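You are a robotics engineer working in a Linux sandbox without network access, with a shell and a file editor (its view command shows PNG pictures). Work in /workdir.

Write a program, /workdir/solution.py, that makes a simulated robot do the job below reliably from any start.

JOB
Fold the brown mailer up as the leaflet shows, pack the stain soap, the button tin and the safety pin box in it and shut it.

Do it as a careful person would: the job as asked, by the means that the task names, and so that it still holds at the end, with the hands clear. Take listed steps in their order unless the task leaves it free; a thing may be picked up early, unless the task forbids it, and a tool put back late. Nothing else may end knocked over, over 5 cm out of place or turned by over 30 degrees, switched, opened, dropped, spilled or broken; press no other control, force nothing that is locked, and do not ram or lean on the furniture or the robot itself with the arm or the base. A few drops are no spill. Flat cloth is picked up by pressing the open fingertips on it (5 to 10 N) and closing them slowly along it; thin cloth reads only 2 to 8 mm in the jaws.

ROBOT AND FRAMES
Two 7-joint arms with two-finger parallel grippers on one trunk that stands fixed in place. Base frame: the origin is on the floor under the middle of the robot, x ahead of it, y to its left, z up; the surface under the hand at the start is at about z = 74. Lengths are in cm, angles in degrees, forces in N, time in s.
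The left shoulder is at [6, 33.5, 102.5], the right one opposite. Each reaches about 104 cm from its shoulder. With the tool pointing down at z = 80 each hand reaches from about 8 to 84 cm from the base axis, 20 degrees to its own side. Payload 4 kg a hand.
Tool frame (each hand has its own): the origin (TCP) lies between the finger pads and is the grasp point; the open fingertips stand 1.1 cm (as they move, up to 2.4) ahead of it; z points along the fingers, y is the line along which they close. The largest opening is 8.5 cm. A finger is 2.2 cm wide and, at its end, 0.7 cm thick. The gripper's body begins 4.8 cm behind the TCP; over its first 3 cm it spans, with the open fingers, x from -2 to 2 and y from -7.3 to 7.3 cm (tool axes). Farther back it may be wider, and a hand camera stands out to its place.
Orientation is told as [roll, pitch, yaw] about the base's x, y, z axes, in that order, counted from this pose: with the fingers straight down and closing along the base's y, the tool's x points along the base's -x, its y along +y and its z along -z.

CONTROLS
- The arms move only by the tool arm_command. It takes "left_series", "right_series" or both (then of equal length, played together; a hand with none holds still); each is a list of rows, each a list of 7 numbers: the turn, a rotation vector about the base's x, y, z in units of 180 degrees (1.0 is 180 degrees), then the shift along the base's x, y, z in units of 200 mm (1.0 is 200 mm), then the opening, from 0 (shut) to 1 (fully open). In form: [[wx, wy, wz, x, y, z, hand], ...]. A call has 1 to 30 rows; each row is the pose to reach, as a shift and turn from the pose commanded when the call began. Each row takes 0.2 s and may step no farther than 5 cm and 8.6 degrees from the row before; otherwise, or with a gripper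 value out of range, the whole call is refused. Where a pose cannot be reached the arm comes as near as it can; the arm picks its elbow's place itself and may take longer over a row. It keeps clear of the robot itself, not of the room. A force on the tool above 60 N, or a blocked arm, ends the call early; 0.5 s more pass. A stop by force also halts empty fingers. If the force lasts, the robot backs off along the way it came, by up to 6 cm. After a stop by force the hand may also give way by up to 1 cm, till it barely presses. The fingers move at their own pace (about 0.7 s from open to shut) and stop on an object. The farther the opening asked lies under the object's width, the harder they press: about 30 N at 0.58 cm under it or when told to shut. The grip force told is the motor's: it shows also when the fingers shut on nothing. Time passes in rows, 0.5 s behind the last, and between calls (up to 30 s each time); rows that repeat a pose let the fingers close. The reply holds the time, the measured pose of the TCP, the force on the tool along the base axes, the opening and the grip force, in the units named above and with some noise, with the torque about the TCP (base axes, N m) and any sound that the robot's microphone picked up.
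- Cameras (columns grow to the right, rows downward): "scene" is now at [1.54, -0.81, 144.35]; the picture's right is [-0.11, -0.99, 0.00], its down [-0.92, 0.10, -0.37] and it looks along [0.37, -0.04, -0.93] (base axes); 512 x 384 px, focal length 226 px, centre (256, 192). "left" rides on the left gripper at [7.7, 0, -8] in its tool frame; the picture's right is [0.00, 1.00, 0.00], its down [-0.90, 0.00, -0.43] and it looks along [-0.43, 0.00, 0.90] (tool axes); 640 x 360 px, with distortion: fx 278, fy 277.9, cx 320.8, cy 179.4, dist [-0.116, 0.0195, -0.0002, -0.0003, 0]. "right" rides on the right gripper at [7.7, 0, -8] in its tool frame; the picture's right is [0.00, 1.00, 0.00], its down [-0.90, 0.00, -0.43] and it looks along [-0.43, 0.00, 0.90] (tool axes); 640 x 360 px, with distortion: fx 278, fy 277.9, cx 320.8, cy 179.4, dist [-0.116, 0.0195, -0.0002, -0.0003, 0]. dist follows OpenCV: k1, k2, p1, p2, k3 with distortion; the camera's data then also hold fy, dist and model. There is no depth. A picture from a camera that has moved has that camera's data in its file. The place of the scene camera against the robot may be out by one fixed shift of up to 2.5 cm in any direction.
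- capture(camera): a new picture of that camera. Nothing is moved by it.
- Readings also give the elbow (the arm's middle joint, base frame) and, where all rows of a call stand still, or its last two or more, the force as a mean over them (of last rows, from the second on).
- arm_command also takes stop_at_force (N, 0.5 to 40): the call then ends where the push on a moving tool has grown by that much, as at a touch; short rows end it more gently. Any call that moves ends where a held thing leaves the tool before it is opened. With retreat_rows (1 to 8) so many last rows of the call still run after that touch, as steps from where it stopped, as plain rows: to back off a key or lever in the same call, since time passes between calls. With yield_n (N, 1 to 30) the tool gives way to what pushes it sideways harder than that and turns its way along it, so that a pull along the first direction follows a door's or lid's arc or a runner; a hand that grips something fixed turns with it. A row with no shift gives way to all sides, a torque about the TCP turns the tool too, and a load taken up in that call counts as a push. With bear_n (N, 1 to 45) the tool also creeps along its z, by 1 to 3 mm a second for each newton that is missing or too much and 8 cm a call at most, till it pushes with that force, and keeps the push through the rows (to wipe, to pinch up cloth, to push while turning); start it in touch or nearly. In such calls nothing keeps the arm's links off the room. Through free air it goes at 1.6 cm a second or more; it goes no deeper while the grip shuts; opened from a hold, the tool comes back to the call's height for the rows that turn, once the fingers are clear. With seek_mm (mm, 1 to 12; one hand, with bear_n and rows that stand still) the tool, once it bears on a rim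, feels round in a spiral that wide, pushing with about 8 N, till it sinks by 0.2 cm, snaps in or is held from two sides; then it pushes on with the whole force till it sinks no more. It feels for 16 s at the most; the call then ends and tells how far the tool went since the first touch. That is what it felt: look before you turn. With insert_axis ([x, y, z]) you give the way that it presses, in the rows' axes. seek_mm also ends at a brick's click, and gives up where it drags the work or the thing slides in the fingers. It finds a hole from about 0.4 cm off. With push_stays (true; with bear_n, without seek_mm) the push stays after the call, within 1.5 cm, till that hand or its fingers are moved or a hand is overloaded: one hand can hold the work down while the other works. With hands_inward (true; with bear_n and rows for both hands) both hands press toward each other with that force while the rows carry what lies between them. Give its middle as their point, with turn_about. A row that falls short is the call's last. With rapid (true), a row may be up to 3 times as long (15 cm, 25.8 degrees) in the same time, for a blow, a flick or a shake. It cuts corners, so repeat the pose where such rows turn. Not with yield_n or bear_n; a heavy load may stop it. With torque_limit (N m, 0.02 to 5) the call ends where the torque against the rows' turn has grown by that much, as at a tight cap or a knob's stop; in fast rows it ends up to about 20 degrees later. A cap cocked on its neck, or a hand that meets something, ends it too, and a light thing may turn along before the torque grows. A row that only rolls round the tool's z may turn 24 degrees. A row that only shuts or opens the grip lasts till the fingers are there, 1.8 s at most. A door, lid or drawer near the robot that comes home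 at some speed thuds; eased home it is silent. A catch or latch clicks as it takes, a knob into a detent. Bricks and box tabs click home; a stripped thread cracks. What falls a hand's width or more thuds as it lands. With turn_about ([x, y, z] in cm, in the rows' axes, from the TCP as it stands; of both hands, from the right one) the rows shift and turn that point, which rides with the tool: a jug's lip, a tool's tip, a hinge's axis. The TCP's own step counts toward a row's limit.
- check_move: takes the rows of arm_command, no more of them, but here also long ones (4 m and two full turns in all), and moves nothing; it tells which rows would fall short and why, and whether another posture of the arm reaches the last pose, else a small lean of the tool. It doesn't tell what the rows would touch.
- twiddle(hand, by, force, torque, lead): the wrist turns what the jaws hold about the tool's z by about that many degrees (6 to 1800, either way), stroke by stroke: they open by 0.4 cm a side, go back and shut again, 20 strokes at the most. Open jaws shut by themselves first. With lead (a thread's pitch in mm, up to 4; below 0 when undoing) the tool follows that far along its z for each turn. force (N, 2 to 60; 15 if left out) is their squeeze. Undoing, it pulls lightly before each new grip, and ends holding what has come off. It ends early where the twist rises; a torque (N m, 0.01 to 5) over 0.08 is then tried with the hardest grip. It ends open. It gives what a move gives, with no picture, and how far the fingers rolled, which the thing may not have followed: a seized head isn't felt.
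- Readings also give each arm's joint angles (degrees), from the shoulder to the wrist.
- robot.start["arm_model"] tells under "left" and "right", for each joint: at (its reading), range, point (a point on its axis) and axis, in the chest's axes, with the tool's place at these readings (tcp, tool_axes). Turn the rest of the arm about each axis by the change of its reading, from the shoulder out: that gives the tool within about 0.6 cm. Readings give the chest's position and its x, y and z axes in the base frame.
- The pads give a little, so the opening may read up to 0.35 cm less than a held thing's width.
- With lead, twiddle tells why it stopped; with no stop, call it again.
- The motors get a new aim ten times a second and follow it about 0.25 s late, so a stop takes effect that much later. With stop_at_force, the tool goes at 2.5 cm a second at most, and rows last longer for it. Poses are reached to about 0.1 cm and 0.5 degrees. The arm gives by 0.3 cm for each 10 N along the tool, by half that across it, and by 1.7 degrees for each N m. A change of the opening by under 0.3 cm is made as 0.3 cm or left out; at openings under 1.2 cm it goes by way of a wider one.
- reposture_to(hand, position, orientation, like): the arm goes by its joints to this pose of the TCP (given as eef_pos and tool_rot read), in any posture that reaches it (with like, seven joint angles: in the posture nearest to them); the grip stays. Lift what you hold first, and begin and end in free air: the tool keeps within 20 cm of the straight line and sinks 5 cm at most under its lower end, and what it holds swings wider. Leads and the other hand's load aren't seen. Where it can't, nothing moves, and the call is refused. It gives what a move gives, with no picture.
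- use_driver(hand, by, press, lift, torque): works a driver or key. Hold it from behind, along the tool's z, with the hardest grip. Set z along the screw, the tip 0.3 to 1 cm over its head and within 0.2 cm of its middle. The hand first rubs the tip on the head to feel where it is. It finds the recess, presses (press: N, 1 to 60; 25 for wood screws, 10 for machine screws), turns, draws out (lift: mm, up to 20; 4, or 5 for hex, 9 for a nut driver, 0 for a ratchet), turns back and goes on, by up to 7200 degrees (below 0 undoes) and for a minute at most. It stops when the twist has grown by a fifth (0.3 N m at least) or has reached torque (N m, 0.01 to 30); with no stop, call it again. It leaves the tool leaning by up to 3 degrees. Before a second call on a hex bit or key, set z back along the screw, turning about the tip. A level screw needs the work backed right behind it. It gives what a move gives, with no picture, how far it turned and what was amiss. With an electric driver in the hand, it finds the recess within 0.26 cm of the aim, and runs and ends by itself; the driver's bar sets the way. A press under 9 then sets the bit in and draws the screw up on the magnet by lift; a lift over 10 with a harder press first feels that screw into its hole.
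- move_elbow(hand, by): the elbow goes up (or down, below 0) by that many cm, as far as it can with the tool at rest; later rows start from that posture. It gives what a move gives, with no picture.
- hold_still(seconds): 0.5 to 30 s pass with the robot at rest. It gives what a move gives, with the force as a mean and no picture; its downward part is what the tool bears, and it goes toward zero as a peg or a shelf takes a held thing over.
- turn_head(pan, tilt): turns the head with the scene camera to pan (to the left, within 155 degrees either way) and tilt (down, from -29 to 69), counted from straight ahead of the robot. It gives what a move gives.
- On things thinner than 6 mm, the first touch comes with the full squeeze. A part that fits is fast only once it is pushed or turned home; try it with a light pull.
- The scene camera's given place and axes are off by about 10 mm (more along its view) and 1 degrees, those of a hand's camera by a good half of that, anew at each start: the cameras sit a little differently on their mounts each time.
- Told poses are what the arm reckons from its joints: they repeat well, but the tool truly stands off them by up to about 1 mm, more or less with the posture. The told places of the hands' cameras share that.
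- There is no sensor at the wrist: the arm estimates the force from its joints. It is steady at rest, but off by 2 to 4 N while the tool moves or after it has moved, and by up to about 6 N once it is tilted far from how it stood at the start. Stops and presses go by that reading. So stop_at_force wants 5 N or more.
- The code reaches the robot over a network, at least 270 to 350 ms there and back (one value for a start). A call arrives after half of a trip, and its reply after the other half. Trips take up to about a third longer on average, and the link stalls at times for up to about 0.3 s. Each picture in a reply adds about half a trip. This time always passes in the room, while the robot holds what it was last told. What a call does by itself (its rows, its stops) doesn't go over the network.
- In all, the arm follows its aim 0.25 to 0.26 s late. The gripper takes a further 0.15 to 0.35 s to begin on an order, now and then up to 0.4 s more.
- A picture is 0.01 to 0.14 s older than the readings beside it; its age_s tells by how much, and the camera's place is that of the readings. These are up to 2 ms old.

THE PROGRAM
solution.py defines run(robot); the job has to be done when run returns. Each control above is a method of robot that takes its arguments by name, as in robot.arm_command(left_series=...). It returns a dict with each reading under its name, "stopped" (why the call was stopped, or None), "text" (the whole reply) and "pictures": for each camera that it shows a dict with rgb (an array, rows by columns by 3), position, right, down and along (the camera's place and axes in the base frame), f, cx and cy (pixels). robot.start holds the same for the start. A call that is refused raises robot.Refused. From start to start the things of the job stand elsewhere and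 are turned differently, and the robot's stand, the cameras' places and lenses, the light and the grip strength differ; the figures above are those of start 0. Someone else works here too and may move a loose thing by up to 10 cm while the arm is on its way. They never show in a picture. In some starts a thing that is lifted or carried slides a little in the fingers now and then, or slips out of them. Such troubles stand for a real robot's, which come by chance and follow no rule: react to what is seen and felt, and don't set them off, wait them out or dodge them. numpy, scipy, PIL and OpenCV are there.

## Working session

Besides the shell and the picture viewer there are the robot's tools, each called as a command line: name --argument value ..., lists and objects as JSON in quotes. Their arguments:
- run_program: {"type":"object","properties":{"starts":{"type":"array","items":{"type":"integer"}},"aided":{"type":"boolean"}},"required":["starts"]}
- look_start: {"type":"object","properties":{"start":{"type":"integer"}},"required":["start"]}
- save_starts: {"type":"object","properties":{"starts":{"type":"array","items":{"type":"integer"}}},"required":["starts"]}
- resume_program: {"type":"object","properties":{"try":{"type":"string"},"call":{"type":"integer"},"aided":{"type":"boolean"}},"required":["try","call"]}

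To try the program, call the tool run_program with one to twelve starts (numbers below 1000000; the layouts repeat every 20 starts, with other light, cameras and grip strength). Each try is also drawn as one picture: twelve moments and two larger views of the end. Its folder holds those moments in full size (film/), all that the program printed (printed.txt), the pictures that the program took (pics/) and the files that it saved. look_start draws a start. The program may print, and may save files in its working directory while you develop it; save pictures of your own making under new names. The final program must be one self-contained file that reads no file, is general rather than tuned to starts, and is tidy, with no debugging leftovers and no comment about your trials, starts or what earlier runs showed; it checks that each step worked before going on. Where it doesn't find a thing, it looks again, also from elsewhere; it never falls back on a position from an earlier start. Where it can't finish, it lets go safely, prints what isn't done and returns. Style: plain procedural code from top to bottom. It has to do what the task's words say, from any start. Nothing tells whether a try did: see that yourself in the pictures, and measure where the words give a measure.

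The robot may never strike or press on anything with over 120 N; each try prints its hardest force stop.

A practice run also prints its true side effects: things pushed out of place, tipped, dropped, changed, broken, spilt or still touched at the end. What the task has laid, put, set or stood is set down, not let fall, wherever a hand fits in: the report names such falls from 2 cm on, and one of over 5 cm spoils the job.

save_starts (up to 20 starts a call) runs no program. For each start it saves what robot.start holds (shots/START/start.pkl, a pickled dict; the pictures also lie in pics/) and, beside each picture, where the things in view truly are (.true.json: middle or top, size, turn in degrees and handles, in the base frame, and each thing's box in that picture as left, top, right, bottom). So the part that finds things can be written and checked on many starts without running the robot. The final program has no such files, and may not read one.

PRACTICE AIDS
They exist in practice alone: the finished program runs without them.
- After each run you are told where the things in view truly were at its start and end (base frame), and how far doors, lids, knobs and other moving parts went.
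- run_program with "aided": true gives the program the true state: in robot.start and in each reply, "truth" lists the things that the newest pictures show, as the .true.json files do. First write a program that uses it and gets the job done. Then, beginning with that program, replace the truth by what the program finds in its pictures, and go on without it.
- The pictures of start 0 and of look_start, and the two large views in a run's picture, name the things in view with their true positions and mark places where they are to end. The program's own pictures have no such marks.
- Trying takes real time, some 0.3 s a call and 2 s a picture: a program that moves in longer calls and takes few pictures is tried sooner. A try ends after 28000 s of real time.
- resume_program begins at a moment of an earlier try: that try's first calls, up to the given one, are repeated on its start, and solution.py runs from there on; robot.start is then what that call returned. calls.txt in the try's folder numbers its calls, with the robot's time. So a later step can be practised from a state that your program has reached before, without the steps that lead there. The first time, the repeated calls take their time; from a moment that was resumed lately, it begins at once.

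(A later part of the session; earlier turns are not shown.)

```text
truly, at the end (base frame, cm): brown mailer right wall top middle [42.5, 4.2, 80.5], turned to 82.5 degrees (shut 90.0, open 0.0); brown mailer left wall top middle [42.7, 22.2, 80.5], turned to 88.5 degrees (shut 90.0, open 0.0); brown mailer right outer wall middle [42.5, 3.8, 77.3], turned to 89.6 degrees (shut 90.0, open 0.0); brown mailer right lid wing middle [42.6, 4.9, 77.9], turned to 89.1 degrees (shut 90.0, open 0.0); brown mailer left outer wall middle [42.7, 22.5, 77.3], turned to 89.6 degrees (shut 90.0, open 0.0); brown mailer right inner wall middle [42.5, 4.5, 77.4], turned to 96.8 degrees (shut 90.0, open 0.0); goods board middle [46.8, -16.3, 74.4], turned 19.0 degrees; brown mailer left lid wing middle [42.7, 21.4, 77.9], turned to 90.1 degrees (shut 90.0, open 0.0); brown mailer left inner wall middle [42.6, 21.8, 77.4], turned to 90.8 degrees (shut 90.0, open 0.0); brown mailer lid middle [42.6, 13.2, 80.2], turned to 91.1 degrees (shut 90.0, open 0.0); brown mailer back wall middle [48.2, 13.2, 77.3], turned to 91.2 degrees (shut 90.0, open 0.0); brown mailer front wall middle [36.9, 13.2, 77.3], turned to 89.2 degrees (shut 90.0, open 0.0); mailer leaflet middle [67.5, 59.0, 88.3], turned -90.0 degrees; orange t-shirt middle [42.1, 72.6, 77.7], its own corners (two of the hem, then the upper outer ends) [[42.6, 64.7, 74.6], [41.7, 71.9, 74.6], [51.9, 77.5, 74.6], [34.4, 67.1, 74.6]], the middle of its top edge [44.4, 81.0, 75.0], 20% lying open; dryer basket middle [43.0, 72.3, 78.5], turned 0.0 degrees
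truly, parts that move: brown mailer lid turns from 90 (shut) to 0 (open) degrees: -0 at the start, -37.5 to 91.2 on the way, 91.1 at the end; brown mailer back wall turns from 90 (shut) to 0 (open) degrees: -0 at the start, -0 to 136.3 on the way, 91.2 at the end; brown mailer tuck flap turns from 90 (shut) to 0 (open) degrees: -0 at the start, -0 to 141.6 on the way, 88.5 at the end; brown mailer left lid wing turns from 90 (shut) to 0 (open) degrees: 0 at the start, 0 to 151.6 on the way, 90.1 at the end; brown mailer right lid wing turns from 90 (shut) to 0 (open) degrees: 0 at the start, -29.3 to 145.9 on the way, 89.1 at the end; brown mailer left back ear turns from 90 (shut) to 0 (open) degrees: 0 at the start, -3.4 to 145 on the way, 89.5 at the end; brown mailer right back ear turns from 90 (shut) to 0 (open) degrees: 0 at the start, -3.4 to 146.3 on the way, 89.5 at the end; brown mailer right inner wall turns from 90 (shut) to 0 (open) degrees: 0 at the start, 0 to 109.1 on the way, 96.8 at the end
end @500 t=1270

start 37: the program ran to its end; ended at 365 s after 165 calls; force stops 0; side effects: none; picture: runs/079_start37/film.png
truly, at the start (base frame, cm): brown mailer middle [37.0, 14.8, 74.1], turned -112.0 degrees; stain soap middle [48.6, -22.1, 75.7], turned -103.0 degrees; brown mailer inside top [37.3, 14.6, 74.3], turned -112.0 degrees; button tin middle [40.0, -19.4, 75.7], turned -107.0 degrees; safety pin box middle [56.7, -24.6, 75.7], turned -112.0 degrees; goods board middle [48.6, -22.1, 74.4], turned -107.0 degrees; brown mailer back wall middle [45.2, 11.5, 74.1], turned to -0.0 degrees (shut 90.0, open 0.0); brown mailer left back ear middle [49.2, 22.3, 74.1], turned to 0.0 degrees (shut 90.0, open 0.0); brown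 mailer left outer wall middle [41.6, 26.4, 74.1], turned to -0.0 degrees (shut 90.0, open 0.0); brown mailer left wall top middle [42.8, 29.6, 74.1], turned to 0.0 degrees (shut 90.0, open 0.0); brown mailer lid middle [53.2, 8.4, 74.1], turned to -0.0 degrees (shut 90.0, open 0.0); brown mailer front wall middle [28.8, 18.0, 74.1], turned to 0.0 degrees (shut 90.0, open 0.0); brown mailer left lid wing middle [57.1, 18.1, 74.1], turned to 0.0 degrees (shut 90.0, open 0.0); brown mailer left front ear middle [33.1, 28.6, 74.1], turned to -0.0 degrees (shut 90.0, open 0.0); brown mailer right back ear middle [40.8, 0.9, 74.1], turned to 0.0 degrees (shut 90.0, open 0.0); brown mailer left inner wall middle [44.1, 32.8, 74.1], turned to 0.0 degrees (shut 90.0, open 0.0)
truly, at the end (base frame, cm): brown mailer middle [26.0, 14.8, 74.1], turned -63.0 degrees; stain soap middle [48.6, -22.1, 75.7], turned -103.0 degrees; brown mailer inside top [26.3, 15.0, 74.3], turned -63.0 degrees; button tin middle [40.0, -19.4, 75.7], turned -107.0 degrees; brown mailer left lid wing middle [34.3, 30.9, 81.4], turned to 0.1 degrees (shut 90.0, open 0.0); brown mailer right lid wing middle [43.9, 12.1, 81.4], turned to 0.0 degrees (shut 90.0, open 0.0); brown mailer right back ear middle [38.6, 8.3, 75.6], turned to -0.0 degrees (shut 90.0, open 0.0); brown mailer left back ear middle [28.2, 28.8, 75.6], turned to -0.0 degrees (shut 90.0, open 0.0); brown mailer tuck flap middle [43.7, 23.8, 87.8], turned to 1.4 degrees (shut 90.0, open 0.0); brown mailer right inner wall middle [34.8, -2.5, 74.2], turned to -0.0 degrees (shut 90.0, open 0.0); brown mailer left inner wall middle [17.2, 32.1, 74.2], turned to -0.1 degrees (shut 90.0, open 0.0); brown mailer right wall top middle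 [33.2, 0.6, 74.2], turned to 0.4 degrees (shut 90.0, open 0.0); brown mailer left wall top middle [18.7, 29.1, 74.2], turned to 0.6 degrees (shut 90.0, open 0.0); brown mailer lid middle [39.1, 21.5, 81.4], turned to 21.8 degrees (shut 90.0, open 0.0); brown mailer right outer wall middle [31.6, 3.7, 74.2], turned to 0.2 degrees (shut 90.0, open 0.0); brown mailer left outer wall middle [20.3, 26.0, 74.2], turned to 0.1 degrees (shut 90.0, open 0.0)
truly, parts that move: brown mailer back wall turns from 90 (shut) to 0 (open) degrees: -0 at the start, -0 to 48.4 on the way, 28.6 at the end; brown mailer left back ear turns from 90 (shut) to 0 (open) degrees: 0 at the start, 0 to 0.1 on the way, -0 at the end; brown mailer left outer wall turns from 90 (shut) to 0 (open) degrees: -0 at the start, -0.1 to 2.6 on the way, 0.1 at the end; brown mailer left wall top turns from 90 (shut) to 0 (open) degrees: 0 at the start, 0 to 1.2 on the way, 0.6 at the end; brown mailer lid turns from 90 (shut) to 0 (open) degrees: -0 at the start, -0 to 44.2 on the way, 21.8 at the end; brown mailer front wall turns from 90 (shut) to 0 (open) degrees: 0 at the start, 0 to 51.8 on the way, 17.5 at the end; brown mailer left lid wing turns from 90 (shut) to 0 (open) degrees: 0 at the start, 0 to 0.2 on the way, 0.1 at the end; brown mailer left front ear turns from 90 (shut) to 0 (open) degrees: -0 at the start, -0 to 0.1 on the way, 0.1 at the end
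creasing the front wall: stopped in row 11 (left hand): the arm was blocked; the commanded pose is now the measured one
creasing the front wall: (row 1: joint 4 at its end (1 is at the shoulder); short by 2.4 cm and 0.0 degrees)
creasing the front wall: (row 6: joint 4 at its end (1 is at the shoulder); short by 3.2 cm and 0.0 degrees)
creasing the front wall: (row 6: joint 4 at its end (1 is at the shoulder); short by 2.9 cm and 0.0 degrees)
Not done, from creasing the front wall on: it failed four times
end @165 t=365

start 38: the program ran to its end; ended at 1253 s after 505 calls; force stops 0; side effects: none; picture: runs/079_start38/film.png
truly, at the start (base frame, cm): brown mailer middle [39.8, 20.8, 74.1], turned -112.0 degrees; stain soap middle [45.0, -23.5, 75.7], turned -14.0 degrees; brown mailer inside top [40.2, 20.7, 74.3], turned -112.0 degrees; button tin middle [42.2, -32.1, 75.7], turned -18.0 degrees; safety pin box middle [47.6, -15.4, 75.7], turned -23.0 degrees; goods board middle [45.0, -23.5, 74.4], turned -18.0 degrees; brown mailer back wall middle [48.0, 17.5, 74.1], turned to -0.0 degrees (shut 90.0, open 0.0); brown mailer right back ear middle [43.6, 6.9, 74.1], turned to 0.0 degrees (shut 90.0, open 0.0); brown mailer right outer wall middle [35.2, 9.2, 74.1], turned to -0.0 degrees (shut 90.0, open 0.0); brown mailer right lid wing middle [52.1, 4.5, 74.1], turned to 0.0 degrees (shut 90.0, open 0.0); brown mailer lid middle [56.0, 14.3, 74.1], turned to -0.0 degrees (shut 90.0, open 0.0); brown mailer right wall top middle [33.9, 6.0, 74.1], turned to 0.0 degrees (shut 90.0, open 0.0); brown mailer right inner wall middle [32.6, 2.8, 74.1], turned to 0.0 degrees (shut 90.0, open 0.0); brown mailer front wall middle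 [31.7, 24.1, 74.1], turned to 0.0 degrees (shut 90.0, open 0.0); brown mailer right front ear middle [27.5, 13.4, 74.1], turned to -0.0 degrees (shut 90.0, open 0.0); brown mailer left back ear middle [52.2, 28.3, 74.1], turned to 0.0 degrees (shut 90.0, open 0.0)
truly, at the end (base frame, cm): brown mailer left wall top middle [39.0, 18.9, 80.5], turned to 89.8 degrees (shut 90.0, open 0.0); brown mailer right wall top middle [39.1, 0.9, 80.5], turned to 85.3 degrees (shut 90.0, open 0.0); brown mailer left outer wall middle [39.0, 19.3, 77.3], turned to 89.6 degrees (shut 90.0, open 0.0); brown mailer left lid wing middle [39.1, 18.1, 78.0], turned to 89.3 degrees (shut 90.0, open 0.0); brown mailer left inner wall middle [39.0, 18.6, 77.4], turned to 89.6 degrees (shut 90.0, open 0.0); brown mailer right outer wall middle [39.1, 0.6, 77.3], turned to 89.6 degrees (shut 90.0, open 0.0); brown mailer right lid wing middle [39.2, 1.7, 78.0], turned to 89.0 degrees (shut 90.0, open 0.0); brown mailer right inner wall middle [39.1, 1.3, 77.4], turned to 94.0 degrees (shut 90.0, open 0.0); goods board middle [45.0, -23.5, 74.4], turned -18.0 degrees; brown mailer lid middle [39.1, 9.9, 80.3], turned to 90.4 degrees (shut 90.0, open 0.0); brown mailer back wall middle [44.7, 9.9, 77.3], turned to 91.2 degrees (shut 90.0, open 0.0); brown mailer tuck flap middle [33.7, 9.9, 77.3], turned to 89.2 degrees (shut 90.0, open 0.0); brown mailer front wall middle [33.4, 9.9, 77.3], turned to 89.2 degrees (shut 90.0, open 0.0); mailer leaflet middle [62.5, 54.0, 88.3], turned -90.0 degrees; orange t-shirt middle [37.1, 67.6, 77.7], its own corners (two of the hem, then the upper outer ends) [[37.5, 59.7, 74.6], [36.7, 66.9, 74.6], [46.9, 72.5, 74.6], [29.4, 62.1, 74.6]], the middle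 of its top edge [39.4, 76.0, 75.0], 20% lying open; dryer basket middle [38.0, 67.3, 78.5], turned 0.0 degrees
truly, parts that move: brown mailer back wall turns from 90 (shut) to 0 (open) degrees: -0 at the start, -0 to 136.4 on the way, 91.2 at the end; brown mailer right back ear turns from 90 (shut) to 0 (open) degrees: 0 at the start, -3.5 to 144.7 on the way, 89.5 at the end; brown mailer right outer wall turns from 90 (shut) to 0 (open) degrees: -0 at the start, -0.1 to 90.4 on the way, 89.6 at the end; brown mailer right lid wing turns from 90 (shut) to 0 (open) degrees: 0 at the start, -30.6 to 146.1 on the way, 89 at the end; brown mailer lid turns from 90 (shut) to 0 (open) degrees: -0 at the start, -37.9 to 90.4 on the way, 90.4 at the end; brown mailer right wall top turns from 90 (shut) to 0 (open) degrees: 0 at the start, 0 to 99 on the way, 85.3 at the end; brown mailer right inner wall turns from 90 (shut) to 0 (open) degrees: 0 at the start, 0 to 109.4 on the way, 94 at the end; brown mailer front wall turns from 90 (shut) to 0 (open) degrees: 0 at the start, 0 to 136 on the way, 89.2 at the end
end @505 t=1252

start 39: the program ran to its end; ended at 1264 s after 502 calls; force stops 0; side effects: none; picture: runs/079_start39/film.png
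truly, at the start (base frame, cm): brown mailer middle [30.4, 16.8, 74.1], turned -97.0 degrees; stain soap middle [39.7, -19.0, 75.7], turned 82.0 degrees; brown mailer inside top [30.8, 16.7, 74.3], turned -97.0 degrees; button tin middle [48.5, -20.9, 75.7], turned 78.0 degrees; safety pin box middle [31.4, -17.2, 75.7], turned 73.0 degrees; brown mailer left lid wing middle [49.0, 25.2, 74.1], turned to 0.0 degrees (shut 90.0, open 0.0); brown mailer lid middle [47.8, 14.7, 74.1], turned to -0.0 degrees (shut 90.0, open 0.0); brown mailer tuck flap middle [56.0, 13.8, 74.1], turned to -0.0 degrees (shut 90.0, open 0.0); brown mailer left back ear middle [40.4, 27.2, 74.1], turned to 0.0 degrees (shut 90.0, open 0.0); brown mailer back wall middle [39.2, 15.7, 74.1], turned to -0.0 degrees (shut 90.0, open 0.0); brown mailer right lid wing middle [46.6, 4.3, 74.1], turned to 0.0 degrees (shut 90.0, open 0.0); goods board middle [39.7, -19.0, 74.4], turned 78.0 degrees; brown mailer right back ear middle [37.7, 4.3, 74.1], turned to 0.0 degrees (shut 90.0, open 0.0); brown mailer left outer wall middle [31.9, 29.2, 74.1], turned to -0.0 degrees (shut 90.0, open 0.0); brown mailer left wall top middle [32.3, 32.6, 74.1], turned to 0.0 degrees (shut 90.0, open 0.0); brown mailer left inner wall middle [32.7, 36.0, 74.1], turned to 0.0 degrees (shut 90.0, open 0.0)
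truly, at the end (base frame, cm): brown mailer right wall top middle [39.0, 1.1, 80.5], turned to 86.2 degrees (shut 90.0, open 0.0); brown mailer left wall top middle [38.7, 19.2, 80.4], turned to 91.0 degrees (shut 90.0, open 0.0); brown mailer right outer wall middle [39.0, 0.8, 77.3], turned to 89.6 degrees (shut 90.0, open 0.0); goods board middle [39.7, -19.0, 74.4], turned 78.0 degrees; brown mailer right lid wing middle [39.1, 1.9, 77.9], turned to 89.1 degrees (shut 90.0, open 0.0); brown mailer left outer wall middle [38.7, 19.5, 77.3], turned to 89.6 degrees (shut 90.0, open 0.0); brown mailer left lid wing middle [38.8, 18.3, 77.9], turned to 90.1 degrees (shut 90.0, open 0.0); brown mailer left inner wall middle [38.7, 18.8, 77.3], turned to 88.3 degrees (shut 90.0, open 0.0); brown mailer lid middle [38.9, 10.1, 80.2], turned to 91.1 degrees (shut 90.0, open 0.0); brown mailer back wall middle [44.5, 10.2, 77.3], turned to 91.2 degrees (shut 90.0, open 0.0); brown mailer tuck flap middle [33.5, 10.1, 77.2], turned to 88.5 degrees (shut 90.0, open 0.0); brown mailer front wall middle [33.2, 10.1, 77.3], turned to 89.2 degrees (shut 90.0, open 0.0); mailer leaflet middle [62.5, 54.0, 88.3], turned -90.0 degrees; orange t-shirt middle [37.1, 67.6, 77.7], its own corners (two of the hem, then the upper outer ends) [[37.5, 59.7, 74.6], [36.7, 66.9, 74.6], [46.9, 72.5, 74.6], [29.4, 62.1, 74.6]], the middle of its top edge [39.4, 76.0, 75.0], 20% lying open; dryer basket middle [38.0, 67.3, 78.5], turned 0.0 degrees
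truly, parts that move: brown mailer left lid wing turns from 90 (shut) to 0 (open) degrees: 0 at the start, 0 to 152.6 on the way, 90.1 at the end; brown mailer lid turns from 90 (shut) to 0 (open) degrees: -0 at the start, -37.6 to 91.2 on the way, 91.1 at the end; brown mailer tuck flap turns from 90 (shut) to 0 (open) degrees: -0 at the start, -0 to 142.1 on the way, 88.5 at the end; brown mailer left back ear turns from 90 (shut) to 0 (open) degrees: 0 at the start, -2 to 147.5 on the way, 89.5 at the end; brown mailer back wall turns from 90 (shut) to 0 (open) degrees: -0 at the start, -0 to 135.5 on the way, 91.2 at the end; brown mailer right lid wing turns from 90 (shut) to 0 (open) degrees: 0 at the start, -29.2 to 147 on the way, 89.1 at the end; brown mailer right back ear turns from 90 (shut) to 0 (open) degrees: 0 at the start, -2 to 144.9 on the way, 89.5 at the end; brown mailer left outer wall turns from 90 (shut) to 0 (open) degrees: -0 at the start, -0.1 to 90.4 on the way, 89.6 at the end
end @502 t=1262

start 30: the program ran to its end; ended at 1429 s after 596 calls; force stops 0; side effects: stain soap was let fall 2 cm into its place; picture: runs/079_start30/film.png
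truly, at the start (base frame, cm): brown mailer middle [43.7, 26.6, 74.1], turned -122.0 degrees; stain soap middle [48.4, -17.3, 75.7], turned 22.0 degrees; brown mailer inside top [44.0, 26.4, 74.3], turned -122.0 degrees; button tin middle [51.1, -25.9, 75.7], turned 18.0 degrees; safety pin box middle [45.8, -9.3, 75.7], turned 13.0 degrees; brown mailer back wall middle [51.2, 22.0, 74.1], turned to -0.0 degrees (shut 90.0, open 0.0); brown mailer left outer wall middle [50.2, 37.3, 74.1], turned to -0.0 degrees (shut 90.0, open 0.0); brown mailer front wall middle [36.2, 31.2, 74.1], turned to 0.0 degrees (shut 90.0, open 0.0); brown mailer left back ear middle [57.1, 31.9, 74.1], turned to 0.0 degrees (shut 90.0, open 0.0); brown mailer left front ear middle [42.3, 41.0, 74.1], turned to -0.0 degrees (shut 90.0, open 0.0); brown mailer left wall top middle [52.1, 40.2, 74.1], turned to 0.0 degrees (shut 90.0, open 0.0); goods board middle [48.4, -17.3, 74.4], turned 18.0 degrees; brown mailer right outer wall middle [37.1, 16.0, 74.1], turned to -0.0 degrees (shut 90.0, open 0.0); brown mailer right back ear middle [45.0, 12.3, 74.1], turned to 0.0 degrees (shut 90.0, open 0.0); brown mailer left inner wall middle [53.9, 43.2, 74.1], turned to 0.0 degrees (shut 90.0, open 0.0); brown mailer lid middle [58.5, 17.5, 74.1], turned to -0.0 degrees (shut 90.0, open 0.0)
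truly, at the end (base frame, cm): brown mailer middle [28.0, 11.7, 74.1], turned -93.0 degrees; stain soap middle [26.9, 5.0, 75.1], turned 179.0 degrees; brown mailer inside top [28.4, 11.6, 74.3], turned -93.0 degrees; button tin middle [25.0, 15.0, 75.1], turned 35.0 degrees; safety pin box middle [25.4, 10.9, 75.1], turned -5.0 degrees; brown mailer left lid wing middle [32.4, 19.7, 86.1], turned to 89.3 degrees (shut 90.0, open 0.0); brown mailer right lid wing middle [31.7, 2.3, 86.1], turned to 67.1 degrees (shut 90.0, open 0.0); brown mailer right wall top middle [27.3, -1.8, 79.2], turned to 52.6 degrees (shut 90.0, open 0.0); brown mailer left wall top middle [28.4, 20.7, 80.5], turned to 89.3 degrees (shut 90.0, open 0.0); brown mailer right inner wall middle [27.4, 1.3, 80.2], turned to 65.9 degrees (shut 90.0, open 0.0); brown mailer tuck flap middle [32.1, 11.4, 92.4], turned to 73.6 degrees (shut 90.0, open 0.0); brown mailer lid middle [34.3, 11.3, 85.9], turned to -2.7 degrees (shut 90.0, open 0.0); brown mailer right back ear middle [30.7, 2.3, 77.2], turned to 85.3 degrees (shut 90.0, open 0.0); brown mailer left outer wall middle [28.4, 21.0, 77.3], turned to 89.6 degrees (shut 90.0, open 0.0); goods board middle [48.4, -17.3, 74.4], turned 18.0 degrees; brown mailer right outer wall middle [27.4, 0.2, 76.5], turned to 48.2 degrees (shut 90.0, open 0.0)
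truly, parts that move: brown mailer back wall turns from 90 (shut) to 0 (open) degrees: -0 at the start, -0 to 135.2 on the way, 88.1 at the end; brown mailer left outer wall turns from 90 (shut) to 0 (open) degrees: -0 at the start, -0.1 to 90.4 on the way, 89.6 at the end; brown mailer front wall turns from 90 (shut) to 0 (open) degrees: 0 at the start, 0 to 136.7 on the way, 91 at the end; brown mailer left back ear turns from 90 (shut) to 0 (open) degrees: 0 at the start, -1.7 to 145.8 on the way, 89.5 at the end; brown mailer left front ear turns from 90 (shut) to 0 (open) degrees: -0 at the start, -3.9 to 148 on the way, 89.5 at the end; brown mailer left wall top turns from 90 (shut) to 0 (open) degrees: 0 at the start, 0 to 99.1 on the way, 89.3 at the end; brown mailer right outer wall turns from 90 (shut) to 0 (open) degrees: -0 at the start, -0.1 to 90.4 on the way, 48.2 at the end; brown mailer right back ear turns from 90 (shut) to 0 (open) degrees: 0 at the start, -1.7 to 144.7 on the way, 85.3 at the end
shutting the lid: the lid jams
shutting the lid: the lid jams
shutting the lid: the lid jams
Not done, from shutting the lid on: it failed four times
end @596 t=1428
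```

```bash
cd /workdir; cp -r src src_079; cat runs/079_start37/log.txt | cut -c1-190
```

```text
  survey [23] 36.9 14.9 -22.7 err -0.05 0.07 -0.7 sh0.94  |
  edge 19.25
lifting the lid @23 t=57
    24 l[ 2.07 21.97 21.06]F[ 0 -1  0] r[  2.06 -22.04  20.94]F[-1 -1  0] 
    27 l[ 0.2  12.72  2.79]F[1 0 0] r[  0.21 -12.81   2.75]F[ 0  0 -1]  box[ 0.1 -0. ]1
    29 l[ 0.02 12.43  0.5 ]F[-1  0 18] r[  0.05 -12.48   0.53]F[-3 -4 16]  box[ 0.1 -0. ]1
    31 l[ 0.93 12.66  0.5 ]F[ 9  1 21] r[  0.1  -11.94   0.54]F[-2  5 15] lt=1 box[2.9 0.9]-10
    33 l[-0.02 12.5   1.56]F[ 0 -1  1] r[ -0.04 -12.45   1.54]F[-1  0 -1]  box[2.7 0.7]-10
    34 l[ 0.05 12.47 16.24]F[ 0 -1  1] r[  0.   -12.58  16.25]F[-1 -1 -1] 
    35 l[ 9.13 21.99 19.74]F[-1  0 -1] r[  9.2  -21.95  19.78]F[-1 -1  1] 
  [37] 32.4 12.8 -5.8 err -0.03 -0.03 -0.8 sh0.98  |
    38 l[ 6.65 22.01 21.  ]F[ 1 -1  0] r[  6.63 -21.96  21.04]F[-1  2  0] 
    42 l[ 0.19 12.79  2.74]F[ 1 -1  1] r[  0.14 -12.8    2.76]F[-1  1  1]  box[0. 0.]1
    44 l[ 0.05 12.45  0.52]F[-2 -1 20] r[  0.05 -12.48   0.53]F[-1 -3 17]  box[0. 0.]1
    46 l[ 0.85 12.59  0.5 ]F[ 9  2 19] r[ -0.06 -12.04   0.56]F[-5  4 17]  box[1.6 0.3]-6
    48 l[ 0.01 12.53  1.58]F[1 0 0] r[ -0.05 -12.51   1.59]F[-1  0  0]  box[1.3 0.2]-5
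    49 l[-0.01 12.46 16.26]F[ 1 -1  1] r[ -0.01 -12.55  16.26]F[-2  0  0] 
    50 l[ 8.52 22.06 19.71]F[ 0 -1  0] r[  8.55 -22.02  19.72]F[-1  0  0] 
  [52] 31.8 12.5 -3.2 err 0.03 -0.02 -1.2 sh0.98  |
    53 l[ 7.12 22.06 20.98]F[ 1 -1  1] r[  7.2  -22.06  21.  ]F[-1  1  1] 
    55 l[23.96  4.01 25.29]F[ 0 -1  1] 
    57 r[ 6.07 -3.36  2.4 ]F[-2  0  1]  box[-0.  0.]1
    59 r[ 5.84 -3.2   0.59]F[-4 -5 14]  box[-0.  0.]1
    61 r[ 5.76 -3.18  0.53]F[-5 -8 20]  box[0.1 0. ]1
    63 l[30.55 -4.03  0.98]F[ 0 -1  1] r[ 5.77 -3.16  0.53]F[-6 -8 20]  box[0.1 0.1]1
    65 l[30.57 -4.02  0.01]F[-2  0  5] r[ 5.78 -3.14  0.53]F[-5 -8 19]  box[0.1 0.1]1
    67 l[30.57 -4.02  0.02]F[0 0 3] r[ 5.78 -3.13  0.53]F[-5 -8 19]  box[0.1 0.1]1
    69 l[29.93 -3.92  0.18]F[10 -2  0] r[ 5.77 -3.1   0.51]F[-6 -7 20]  box[0.1 0.1]1
    71 l[30.84 -4.04  0.02]F[ 1 -1  1] r[ 5.77 -3.08  0.51]F[-6 -7 20] T=1 box[0.1 0.1]1
    73 l[28.04 -3.94  7.81]F[ 7 -2  2] r[ 5.76 -3.    0.52]F[-5 -5 19] L=26 T=6 box[0.1 0.1]1
    75 l[27.87 -3.95  8.08]F[ 6 -2  2] r[ 5.75 -3.    0.51]F[-5 -6 19] L=27 box[0.1 0.2]1
    77 l[30.7  -3.97  0.02]F[ 0 -3  2] r[ 5.75 -2.99  0.5 ]F[-5 -5 19] L=10 T=1 box[0.1 0.2]1
    79 l[30.77 -3.91  9.93]F[ 1 -2  0] r[ 5.98 -3.12  9.58]F[0 1 0]  box[0.1 0.1]1
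    81 r[-1.12 -1.04  1.85]F[0 0 0]  box[0.1 0.1]1
    83 r[-1.01 -0.95  0.79]F[-2 -4 14]  box[0.1 0.2]1
    85 r[-0.92 -0.99  0.88]F[-1 -5 26]  box[0.1 0.2]1
    87 l[24.65  2.05  6.23]F[ 1 -2  2] r[-0.89 -0.73  0.71]F[-1 -2 20]  box[0.1 0.2]1
    89 l[17.16  2.07 14.9 ]F[ 3 -1  0] r[-0.89 -0.73  0.71]F[ 0 -2 20] B=16 L=44 T=4 box[0.1 0.2]1
    91 l[18.19  2.08 13.3 ]F[ 2 -1  2] r[-0.89 -0.73  0.71]F[ 0 -2 20] L=44 box[0.1 0.2]1
    93 l[18.11  2.08 13.18]F[ 1 -1  1] r[-0.89 -0.73  0.71]F[-1 -2 20]  box[0.1 0.2]1
    95 l[15.08  2.06 17.35]F[-4 -2 -8] r[-0.71 -0.68  0.86]F[ 2 -2 23] F=2 B=47 L=17 T=5 box[0.2 0.3]1
    97 l[15.06  2.02 17.41]F[ 1 -1  0] r[-0.74 -0.63  0.72]F[ 2  0 19] F=1 B=42 L=24 T=2 box[0.2 0.3]1
    99 l[17.38  2.   24.37]F[ 1 -2  0] r[-0.76 -0.62  0.72]F[ 2  1 19] B=27 L=21 box[0.2 0.3]1
    101 l[ 7.11 22.04 19.82]F[ 1 -1  0] r[-0.76 -0.62  0.72]F[ 2  0 19]  box[0.2 0.3]1
    103 r[-1.01 -1.09  8.67]F[ 0  0 -2]  box[0.1 0.3]1
    105 r[-0.99 -0.98 11.64]F[ 1 -2 -1]  box[0.1 0.3]1
    106 r[  5.78 -18.48  18.6 ]F[0 1 0] 
    107 r[  7.17 -21.95  20.95]F[-1  1  0] 
  [109] 31.8 12.8 -2.9 err -0.06 -0.01 -0.9 sh0.84  | B26 L24
creasing the front wall @109 t=223
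    110 l[ 7.14 22.04 20.99]F[ 1 -1  0] r[  7.17 -21.93  20.98]F[-1  0  0] 
    112 r[-7.15  0.85  2.64]F[ 0 -2 -1] 
    113 r[-6.87  1.05  0.44]F[-2 -4 13] 
    114 r[-6.87  1.06  0.42]F[-3 -7 23] 
    115 l[28.54 -0.1   2.33]F[ 0 -1  1] r[-6.87  1.07  0.42]F[-3 -7 24] 
    116 l[ 6.18 -0.04  7.43]F[ 5 -2  1] r[-6.88  1.12  0.44]F[-3 -7 23] 
    117 l[ 1.92 -0.02 11.14]F[ 5 -1  1] r[-6.91  1.14  0.45]F[-3 -6 23] 
   [118] stopped in row 11 (left hand): the arm was blocked; the commanded pose is now the measured one 
    118 l[16.57 -0.02  1.04]F[ 2 -1  0] 
creasing the front wall: stopped in row 11 (left hand): the arm was blocked; the commanded pose is now the measured one
    119 l[16.6  -0.02  1.07]F[ 2 -1  0] 
   [120] stopped in row 3 (left hand): the arm was blocked; the commanded pose is now the measured one 
    120 l[17.81  0.02  3.48]F[ 2 -2  0] 
    121 r[-6.84  1.16  0.71]F[ 0 -1  3] 
    122 r[-7.97  0.26  6.41]F[ 0  1 -1] 
    123 r[-7.99  0.29 20.07]F[ 0  0 -1] 
    124 l[ 7.16 21.94 19.78]F[ 0 -1  0] r[  7.18 -22.    19.66]F[-1  1  0] 
  [126] 26.0 15.0 25.8 err 0.04 0.23 -1.2 sh0.93 B=29 L=22 | F18 B28
    127 l[12.89 22.   21.02]F[ 1 -2  0] r[ 12.99 -21.96  20.91]F[-1  1  0] 
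   [130] None left hand out of reach, approached as far as the arm can: row 5 (row 5: joint 4 at its end (1 is at the shoulder); short by 1.4 cm and 0.0 degrees)
    130 l[ 0.36 12.78 15.24]F[ 1 -1  0] r[  0.08 -12.77  13.71]F[0 1 0] 
   [131] None left hand out of reach, approached as far as the arm can: row 1 (row 1: joint 4 at its end (1 is at the shoulder); short by 2.4 cm and 0.0 degrees)
    131 l[ 0.25 12.45 13.85]F[ 1 -1  1] r[  0.02 -12.46  10.78]F[-1  2  0] 
creasing the front wall: (row 1: joint 4 at its end (1 is at the shoulder); short by 2.4 cm and 0.0 degrees)
    132 l[ 0.21 12.45 13.83]F[ 0 -1  0] 
    133 l[ 1.   13.85 19.64]F[-1 -1  0] 
    134 l[ 1.05 13.86 19.95]F[ 0 -1  0] 
    135 r[  0.05 -12.48  10.73]F[-1  0  1] 
    136 r[  0.89 -13.94  16.58]F[0 0 0] 
    137 r[  0.86 -13.93  20.02]F[-1  0  0] 
    138 l[12.94 22.01 19.7 ]F[-1  0  0] r[ 12.95 -22.    19.72]F[-2  1 -1] 
  [140] 25.9 15.0 25.9 err -0.13 0.19 -1.1 sh0.91  | F27 B25 L27
    141 l[13.12 21.98 20.97]F[1 0 1] r[ 13.21 -22.    21.  ]F[-1  0 -1] 
   [143] None left hand out of reach, approached as far as the arm can: row 6 (row 6: joint 4 at its end (1 is at the shoulder); short by 3.2 cm and 0.0 degrees)
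    143 l[ 0.18 12.75 17.05]F[ 0 -1  2] r[  0.2  -12.76  13.75]F[-1  0  0] 
creasing the front wall: (row 6: joint 4 at its end (1 is at the shoulder); short by 3.2 cm and 0.0 degrees)
    144 l[ 0.02 12.45 15.84]F[ 0 -1  2] 
    145 l[ 0.81 13.89 21.55]F[ 0 -1  1] 
    146 l[ 0.81 13.9  21.58]F[ 0 -1  2] 
    147 r[  0.06 -12.47  12.58]F[-1  0  0] 
    148 r[  0.87 -13.97  18.34]F[-1  0  0] 
    149 r[  0.82 -13.99  19.95]F[ 0  1 -1] 
    150 l[13.12 22.1  19.7 ]F[ 0 -1  0] r[ 13.14 -22.02  19.65]F[0 0 0] 
  [152] 25.8 15.0 26.0 err -0.17 0.18 -1.0 sh0.94  | F22
    153 l[13.19 22.   20.99]F[ 1 -1  0] r[ 13.2  -22.05  20.92]F[-1  0  0] 
   [154] None left hand out of reach, approached as far as the arm can: row 6 (row 6: joint 4 at its end (1 is at the shoulder); short by 2.9 cm and 0.0 degrees)
    154 l[ 0.22 12.8  16.72]F[ 2 -1  0] r[  0.18 -12.79  13.7 ]F[-1  1 -1] 
creasing the front wall: (row 6: joint 4 at its end (1 is at the shoulder); short by 2.9 cm and 0.0 degrees)
    155 l[ 0.06 12.49 15.43]F[ 1 -1  1] 
    156 l[ 0.88 14.01 21.26]F[ 0 -1  1] 
    157 l[ 0.85 13.99 21.25]F[ 0 -1  0] 
    158 r[  0.03 -12.49  12.52]F[-1  1 -1] 
    159 r[  0.84 -13.95  18.32]F[1 1 0] 
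    160 r[  0.81 -13.95  20.01]F[-1  0 -1] 
    161 l[13.2  22.   19.75]F[ 0 -1  0] r[ 13.2  -22.05  19.77]F[-2  1  0] 
  [163] 25.8 15.0 26.1 err -0.19 0.18 -0.9 sh0.94  | B24
    164 l[13.22 21.96 21.01]F[ 0 -1  1] 
    165 r[ 13.16 -22.09  21.03]F[-2  1  0] 
Not done, from creasing the front wall on: it failed four times
end @165 t=365
```

```bash
cd /workdir && sed -n '/rolling the right/,$p' runs/079_start30/log.txt | cut -c1-190 | head -130
```

```text
rolling the right wall @285 t=685
    286 l[ 0.05 21.95 21.01]F[1 0 1] r[  0.   -22.05  21.07]F[0 3 0] 
    289 l[0.02 9.23 7.87]F[2 0 1] 
    290 l[0.11 9.35 6.4 ]F[1 1 7] 
    291 l[0.1  9.27 6.52]F[1 1 5] 
    292 l[0.11 9.1  6.13]F[2 1 6] 
    293 r[ -0.08 -22.31   6.41]F[ 0  5 -1] 
    294 r[  0.03 -14.2    6.57]F[-1  4  0] 
    295 l[0.1  9.05 5.72]F[2 0 6] 
    296 l[0.11 8.98 5.31]F[ 2 -1  7] 
    297 l[0.19 9.   5.05]F[ 2 -2 10] 
    298 l[0.09 9.   5.18]F[ 2 -1  6] 
    299 l[0.08 9.02 5.19]F[ 2 -1  6] r[  0.01 -10.89   6.04]F[-1  5  2] 
    300 r[-0.02 -8.48  5.43]F[0 1 1] 
    301 r[-0.06 -7.34  4.37]F[-2  3  2] 
    302 r[ 0.08 -7.31  3.65]F[1 3 3] 
    303 r[ 0.02 -7.58  3.02]F[1 4 3] 
    304 r[-0.06 -8.27  2.52]F[3 2 4] 
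    305 r[-0.09 -7.84  1.08]F[2 1 3] 
    306 r[ 0.01 -8.2   1.17]F[3 5 1] 
    307 r[ 0.03 -8.74  1.36]F[0 1 2] 
    308 r[ 0.03 -9.05  1.39]F[1 0 1] 
    309 r[-0.02 -9.    1.39]F[2 1 0] 
    310 r[-0.   -8.22  1.28]F[1 0 3] 
    311 l[0.04 8.99 6.04]F[ 4 -1  0] 
    312 l[ 0.    8.97 18.12]F[1 0 2] 
    313 l[-0.   21.96 19.85]F[ 2 -1  3] 
    314 r[-1.52 -8.88  8.18]F[2 2 1] 
    315 r[-1.54 -8.85  6.78]F[-3 -3 18] 
    316 r[ -3.03 -14.01  19.99]F[1 3 0] 
    317 r[ -0.   -21.97  19.81]F[-1  2  2] 
  [319] 43.2 23.5 -0.2 err 0.03 -0.05 -0.2 sh0.90 lo=36 lt=37(91) rfe=90 ro=90 rt=69(88) ri=109(92) | F87 B90 lo37 lt91 li6 rbe90 ro90 rt88 ri92
rolling the left wall @319 t=758
    320 l[-0.02 21.96 20.99]F[1 0 0] r[  0.01 -22.06  21.  ]F[-1  1  1] 
    323 r[-0.02 -8.85 10.09]F[2 2 1] 
    324 r[-0.03 -8.83  1.97]F[0 2 2] 
    325 r[-0.02 -9.01  2.16]F[-1  2  1] 
    326 l[-2.14 22.19 22.51]F[1 0 2] 
    327 l[-0.52 21.95  6.  ]F[2 0 1] 
    328 l[-0.53 14.26  6.57]F[1 0 2] 
    329 l[-0.52 10.98  5.99]F[1 1 4] 
    330 l[-0.55  8.49  5.4 ]F[1 1 2] 
    331 l[-0.51  7.35  4.29]F[ 1 -4  2] 
    332 l[-0.5   7.33  3.52]F[ 3 -1  4] 
    333 l[-0.51  7.63  3.02]F[ 2 -2  2] 
    334 l[-0.53  8.31  2.51]F[ 3 -2  2] 
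    335 l[-0.46  8.22  2.35]F[2 0 3] 
    336 l[-0.52  7.86  1.1 ]F[1 1 3] 
    337 l[-0.53  8.16  1.21]F[ 0 -2  3] 
    338 l[-0.5   8.59  1.35]F[ 0 -2  2] 
    339 l[-0.5   8.97  1.39]F[ 1 -2  1] 
    340 l[-0.51  9.02  1.36]F[ 1 -1  1] 
    341 l[-0.52  8.22  1.23]F[ 1 -2  2] 
    342 r[-0.04 -8.97  2.95]F[2 1 2] 
    343 r[-0.05 -9.03 15.08]F[ 0  2 -1] 
    344 r[ -0.11 -21.98  19.77]F[ 2  1 -1] 
    345 l[-1.55  8.92  8.12]F[ 2 -1  1] 
   [346] None heard: click, click
    346 l[-1.48  8.88  6.57]F[-3 -3 22] 
    347 l[-3.05 14.01 19.94]F[ 1 -1  1] 
    348 l[ 0.   21.99 19.72]F[0 0 3] 
  [350] 43.5 23.7 -0.1 err 0.11 0.19 -0.1 sh0.94 lo=90 lt=90 li=90 rbe=90 rt=69(88) ri=109(92) | L-12 lfe90 lbe90 lo90 lt88 li92 ro88
moving the tray @350 t=829
    351 l[-0.04 21.99 20.99]F[-1  1  4] r[ -0.01 -22.01  20.97]F[ 0  2 -1] 
    354 l[-5.81  4.12  4.35]F[2 0 4] 
    355 l[-5.73  4.06  3.21]F[2 0 4] 
    356 l[-5.78  4.1   3.16]F[ 2 -1  1] 
    357 l[-5.77  4.09  3.17]F[ 2 -1  1] 
    358 l[-5.75  5.76 15.21]F[1 0 2] 
    359 l[-0.02 22.07 19.74]F[-1  0  2] 
  [361] 42.9 11.4 -0.3 err -0.04 -0.49 -0.3 sh0.84 B=91 rfe=86 ro=51(57) rt=53(84) ri=64(92) | F90 L-9 lo84 ro57 rt84
bending the tuck @361 t=854
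    362 l[-0.01 22.04 20.97]F[ 1 -2  0] r[  0.04 -22.01  20.94]F[ 0  2 -1] 
    364 l[-5.8   4.18  4.42]F[2 0 0] 
    365 l[-5.75  4.05  3.23]F[ 3  1 -1] 
    366 r[  5.38 -22.23  20.72]F[0 6 0] 
    367 r[  8.24 -21.59  20.81]F[-2  6 -1] 
    368 r[ 8.28 -5.61 20.71]F[ 0  6 -4] 
    369 r[ 8.25 -5.61 20.78]F[ 0  6 -3] 
    370 r[ 4.93 -5.54 14.92]F[-2  8  2] 
    371 r[ 4.95 -5.54 14.9 ]F[-3  8  1] 
    372 r[ 4.46 -5.56 18.95]F[ 0  7 -1] 
    373 r[  1.7  -19.87  20.25]F[0 4 0] 
    374 r[ -0.03 -21.94  22.04]F[0 3 0] 
    375 r[  0.02 -21.99  19.86]F[0 5 0] 
    376 l[-5.78  4.07  3.12]F[ 1  0 -1] 
    377 l[-5.75  5.74 15.06]F[ 3 -1  1] 
    378 l[-0.   21.96 19.79]F[2 0 0] 
  [380] 42.7 11.6 -0.5 err 0.03 -0.30 -0.5 sh0.79 T=74 lbe=90 rbe=86(91) rt=53(83) ri=64(92) rw=-12(0) | B89 T77 lo86 ro53
bending the right wing @380 t=921
    381 l[ 0.02 21.89 21.03]F[1 0 0] r[ -0.01 -21.95  21.04]F[0 1 1] 
    382 l[-5.74  4.09  4.43]F[ 1 -1  0] 
    383 l[-5.76  3.91  3.21]F[ 2 -1  0] 
    384 r[ 2.71 -7.68 10.77]F[-1 -1 -4] 
    385 r[ 3.83 -5.77  9.77]F[-4  3 -3] 
    387 r[  1.95 -20.99  16.97]F[0 6 0] 
    388 r[ -0.01 -21.99  19.72]F[0 1 1] 
    389 l[-5.81  3.96  3.15]F[1 0 1] 
    390 l[-5.74  5.63 15.11]F[2 0 1] 
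    391 l[-0.03 22.07 19.83]F[1 0 1] 
  [393] 42.6 11.6 -0.8 err -0.01 -0.25 -0.8 sh0.86 rt=54(83) ri=64(91) rw=86 | rt83 rw84
bending the left wing @393 t=961
    394 l[ 0.01 21.91 21.02]F[ 0 -2  0] r[ -0.03 -21.97  21.01]F[-1  0 -1] 
    397 r[-5.79 -4.11  4.39]F[-1  2  3] 
    398 r[-5.78 -3.99  3.2 ]F[-1  1  4] 
    399 l[ 2.63  7.56 10.84]F[2 2 1] 
    400 l[3.86 5.67 9.79]F[1 1 1] 
    402 l[ 1.93 20.97 16.97]F[1 0 1] 
    403 l[-0.04 21.93 19.72]F[1 0 2] 
    404 r[-5.77 -3.98  3.14]F[-2  1 -1] 
    405 r[-5.74 -5.69 15.14]F[ 0  4 -1] 
    406 r[  0.02 -22.02  19.78]F[-1  3  2] 
  [408] 42.6 11.6 -1.2 err 0.01 -0.15 -0.2 sh0.88 lw=90(60) rt=55(82) ri=64(91) | T75 lbe88 lo89 lw60
    409 l[-0.05 21.97 21.01]F[ 1 -1  1] r[ -0.03 -22.01  20.98]F[-1  0  1] 
    410 r[-5.81 -4.17  4.39]F[-3  3  0] 
    411 r[-5.78 -4.03  3.22]F[-2  3  0] 
    412 l[ 2.54  7.57 10.77]F[ 1 -1  0] 
    413 l[3.7  5.73 9.71]F[ 1 -1  0] 
    415 l[ 2.04 20.98 17.  ]F[1 1 0] 
    416 l[ 0.04 21.99 19.72]F[1 0 1] 
    417 r[-5.79 -4.    3.15]F[-1  0 -2] 
    418 r[-5.73 -5.72 15.07]F[1 2 0] 
    419 r[ -0.02 -22.05  19.82]F[-1  3  1] 
  [421] 42.6 11.7 -2.0 err -0.00 -0.10 0.0 sh0.91 rt=55(81) ri=64(91) | lw83 ro51 rt81 rw81
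packing the stain soap @421 t=1052
   [445] stain soap: [ 42.99   9.08  74.71 177.21] mis 0.06 err [-0.31  0.18  0.41] -1 tilt 0 box [ 0.46 -2.17  0.71]
   [451] stain soap: [ 42.86   6.21  74.58 179.58] mis 0.07 err [-0.34  0.31  0.28] 1 tilt 0 box [ 0.43 -5.01  0.58]
packing the button tin @452 t=1120
   [473] button tin: [44.36 13.46 74.03  2.97] mis 0.07 err [ 0.06  0.06 -0.27] -32 tilt 0 box [1.73 2.29 0.03]
   [479] button tin: [44.34 16.17 74.58 66.52] mis 0.04 err [-0.16  0.07  0.28] 37 tilt 0 box [1.62 5.02 0.58]
```

```bash
cd /workdir && for d in runs/079_start* runs/078_start{20,24,29,31,32,34}; do echo "== $d"; sed -n '/rolling the right/,/moving the tray/p' $d/log.txt | grep -E 'heard|^  \[|rolling|[lr]\[ ?-1\.[3-7][0-9]? +-?8\.[0-9]+ +6\.' | sed 's/| .*//; s/ err.*sh0/ sh0/; s/^ *//' | tr '\n' ';' | cut -c1-420; echo; done
```

```text
== runs/079_start21
rolling the right wall @280 t=667;[310] None heard: click, click;310 r[-1.45 -8.74  6.63]F[-2 -2 14] ;[314] 42.9 18.4 -0.7 sh0.94 rbe=90 ro=90 rt=86 ri=94 ;rolling the left wall @314 t=742;[334] None heard: click, click;342 l[-1.47  8.9   6.58]F[-3 -1 22] ;[346] 43.0 18.6 -0.3 sh0.92 lbe=90 lo=90 lt=91 li=88 rfe=90 ;

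== runs/079_start23
rolling the right wall @276 t=665;307 r[-1.55 -8.75  6.58]F[ 0 -2 16] ;[311] 43.2 17.5 -1.0 sh0.90 lt=37(100) ro=90 rt=87 ri=93 ;rolling the left wall @311 t=741;[337] None heard: click, click;337 l[-1.45  8.91  6.59]F[-3 -1 22] ;[341] 43.3 17.6 -0.3 sh0.94 lbe=90 lo=90 lt=89 li=90 rfe=90 ;

== runs/079_start25
rolling the right wall @291 t=711;[321] None heard: click, click;321 r[-1.5  -8.76  6.66]F[-5 -5 15] ;[325] 42.4 18.5 -0.4 sh0.95 rfe=90 rbe=90 ro=90 rt=84(88) ri=96 ;rolling the left wall @325 t=791;[352] None heard: click, click;352 l[-1.52  8.85  6.56]F[-4 -2 23] ;[356] 42.6 18.7 -0.0 sh0.95 lbe=90 lo=90 lt=89 li=90 ;

== runs/079_start26
rolling the right wall @300 t=727;[330] None heard: click, click;330 r[-1.48 -8.72  6.64]F[-2 -3 13] ;[334] 43.2 29.2 -1.2 sh0.96 lo=35 rfe=90 ro=90(95) rt=85 ri=94 ;rolling the left wall @334 t=801;[361] None heard: click, click;361 l[-1.46  8.98  6.58]F[-1 -1 24] ;[365] 43.2 29.0 -0.6 sh0.95 lbe=90 lo=90 lt=90 li=89 rbe=90 ;

== runs/079_start27
rolling the right wall @278 t=696;[304] None heard: click, click;308 r[-1.46 -8.84  6.6 ]F[-4 -4 18] ;[312] 43.6 9.1 0.8 sh0.96 rbe=90 ro=90 rt=88 ri=92 ;rolling the left wall @312 t=770;[338] None heard: click, click;338 l[-1.44  8.81  6.55]F[-2 -1 18] ;[342] 43.7 9.1 1.7 sh0.97 lfe=90 lbe=90 lo=90 lt=88 li=92 ;

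== runs/079_start28
rolling the right wall @268 t=675;[298] None heard: click, click;298 r[-1.49 -8.74  6.65]F[-2 -5 14] ;[302] 42.9 24.5 -0.5 sh0.95 rfe=90 ro=90 rt=82(88) ri=97(92) ;rolling the left wall @302 t=754;[330] None heard: click, click;330 l[-1.47  8.85  6.57]F[-4 -2 22] ;[334] 43.1 24.5 0.0 sh0.95 lbe=90 lo=90 lt=89 li=91 rbe=90 ;

== runs/079_start30
rolling the right wall @285 t=685;315 r[-1.54 -8.85  6.78]F[-3 -3 18] ;[319] 43.2 23.5 -0.2 sh0.90 lo=36 lt=37(91) rfe=90 ro=90 rt=69(88) ri=109(92) ;rolling the left wall @319 t=758;[346] None heard: click, click;346 l[-1.48  8.88  6.57]F[-3 -3 22] ;[350] 43.5 23.7 -0.1 sh0.94 lo=90 lt=90 li=90 rbe=90 rt=69(88) ri=109(92) ;

== runs/079_start37

== runs/079_start38
rolling the right wall @278 t=684;[308] None heard: click, click;308 r[-1.42 -8.73  6.59]F[-3 -5 15] ;[312] 39.7 16.8 -2.9 sh0.93 rfe=90 ro=90 rt=86 ri=94 ;rolling the left wall @312 t=762;[337] None heard: click, click;337 l[-1.44  8.84  6.58]F[-5  0 24] ;[341] 39.8 16.5 -2.6 sh0.94 lbe=90 lo=90 lt=90 li=90 rbe=90 ;

== runs/079_start39
rolling the right wall @276 t=689;[306] None heard: click, click;306 r[-1.58 -8.75  6.64]F[-4 -2 14] ;[310] 39.6 16.8 -0.4 sh0.93 ro=90(94) rt=86 ri=93 ;rolling the left wall @310 t=764;[329] None heard: click, click;335 l[-1.43  8.95  6.57]F[-3 -1 25] ;[339] 39.6 16.6 0.5 sh0.93 lo=90 lt=91 li=88 rfe=90 ;

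== runs/078_start20
rolling the right wall @336 t=713;[366] None heard: click, click;366 r[-1.48 -8.78  6.64]F[-3 -4 19] ;[370] 39.6 16.9 -0.6 sh0.94 lo=34 ro=90 rt=83(88) ri=96(92) ;rolling the left wall @370 t=790;[394] None heard: click, click;394 l[-1.5   8.88  6.58]F[-3 -2 22] ;[398] 39.9 17.2 0.2 sh0.92 lbe=90 lo=90 lt=89 li=90 rbe=90 ;

== runs/078_start24
rolling the right wall @322 t=708;[353] None heard: click, click;353 r[-1.43 -8.76  6.69]F[-4 -3 16] ;[357] 40.2 18.2 -1.7 sh0.94 lo=34 ro=90 rt=83(88) ri=96 ;rolling the left wall @357 t=791;rolling the left wall: stopped in row 8 (right hand): the force on the tool passed its limit at 60 N (the readings are from after the stop); the commanded pose is now the measured one;[367] 40.4 18.5 -2.9 sh0.93 rbe=90 ;[389] No

== runs/078_start29
rolling the right wall @324 t=722;[355] None heard: click, click;355 r[-1.48 -8.72  6.59]F[-1 -2 17] ;[359] 43.9 9.1 0.3 sh0.96 rbe=90 ro=90 rt=87 ri=93 ;rolling the left wall @359 t=804;[382] None heard: click, click;387 l[-1.42  8.76  6.61]F[-2  1 21] ;[391] 44.5 8.3 4.0 sh0.95 lbe=90 lo=90 lt=86 li=93 ;

== runs/078_start31
rolling the right wall @341 t=738;[371] None heard: click, click;371 r[-1.49 -8.76  6.69]F[-1 -3 16] ;[375] 43.4 18.7 -0.7 sh0.95 lt=38(29) ro=90 rt=86 ri=93 ;rolling the left wall @375 t=813;[394] None heard: click, click;399 l[-1.44  8.93  6.63]F[-4  0 22] ;[403] 43.7 18.8 -1.0 sh0.94 lo=90 lt=90 li=90 rbe=90 ;

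== runs/078_start32
rolling the right wall @381 t=789;[411] None heard: click, click;411 r[-1.48 -8.79  6.66]F[-3 -4 16] ;[415] 43.3 19.6 -0.8 sh0.92 lo=32 ro=90 rt=82(88) ri=98(92) ;rolling the left wall @415 t=866;[435] None heard: click, click;439 l[-1.47  8.91  6.57]F[-7  1 23] ;[443] 43.5 19.5 0.5 sh0.91 lfe=90 lbe=90 lo=90 lt=89 li=91 rbe=90 ;

== runs/078_start34
rolling the right wall @328 t=736;[359] None heard: click, click;359 r[-1.41 -8.75  6.63]F[-1 -2 14] ;[363] 43.5 23.2 -1.0 sh0.92 rfe=90 ro=90 rt=85 ri=94 ;rolling the left wall @363 t=819;[383] None heard: click, click;388 l[-1.5   8.88  6.59]F[-2 -1 21] ;[392] 44.0 22.8 1.6 sh0.92 lbe=90 lo=90 lt=90 li=89 rbe=90 ;
```

```bash
cd /workdir && ls runs/079_start37; sed -n 112,124p runs/079_start37/calls.txt | cut -c1-400; cat runs/079_start37/pics/*_left.json | head -0; ls runs/079_start37/film
```

```text
calls.txt
film
film.png
log.txt
pics
printed.txt
solution.py
state_109.pkl
state_23.pkl
112 235.9 s arm_command
113 237.8 s arm_command
114 239.3 s arm_command
115 243.1 s arm_command
116 250.1 s arm_command
117 252.7 s arm_command
118 256.5 s arm_command
119 258.5 s arm_command
120 259.9 s arm_command
121 262.1 s arm_command
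122 263.5 s arm_command
123 265.4 s arm_command
124 270.1 s arm_command
00_0s.png
01_38s.png
02_76s.png
03_104s.png
04_130s.png
05_148s.png
06_171s.png
07_198s.png
08_214s.png
09_270s.png
10_322s.png
11_365s.png
```

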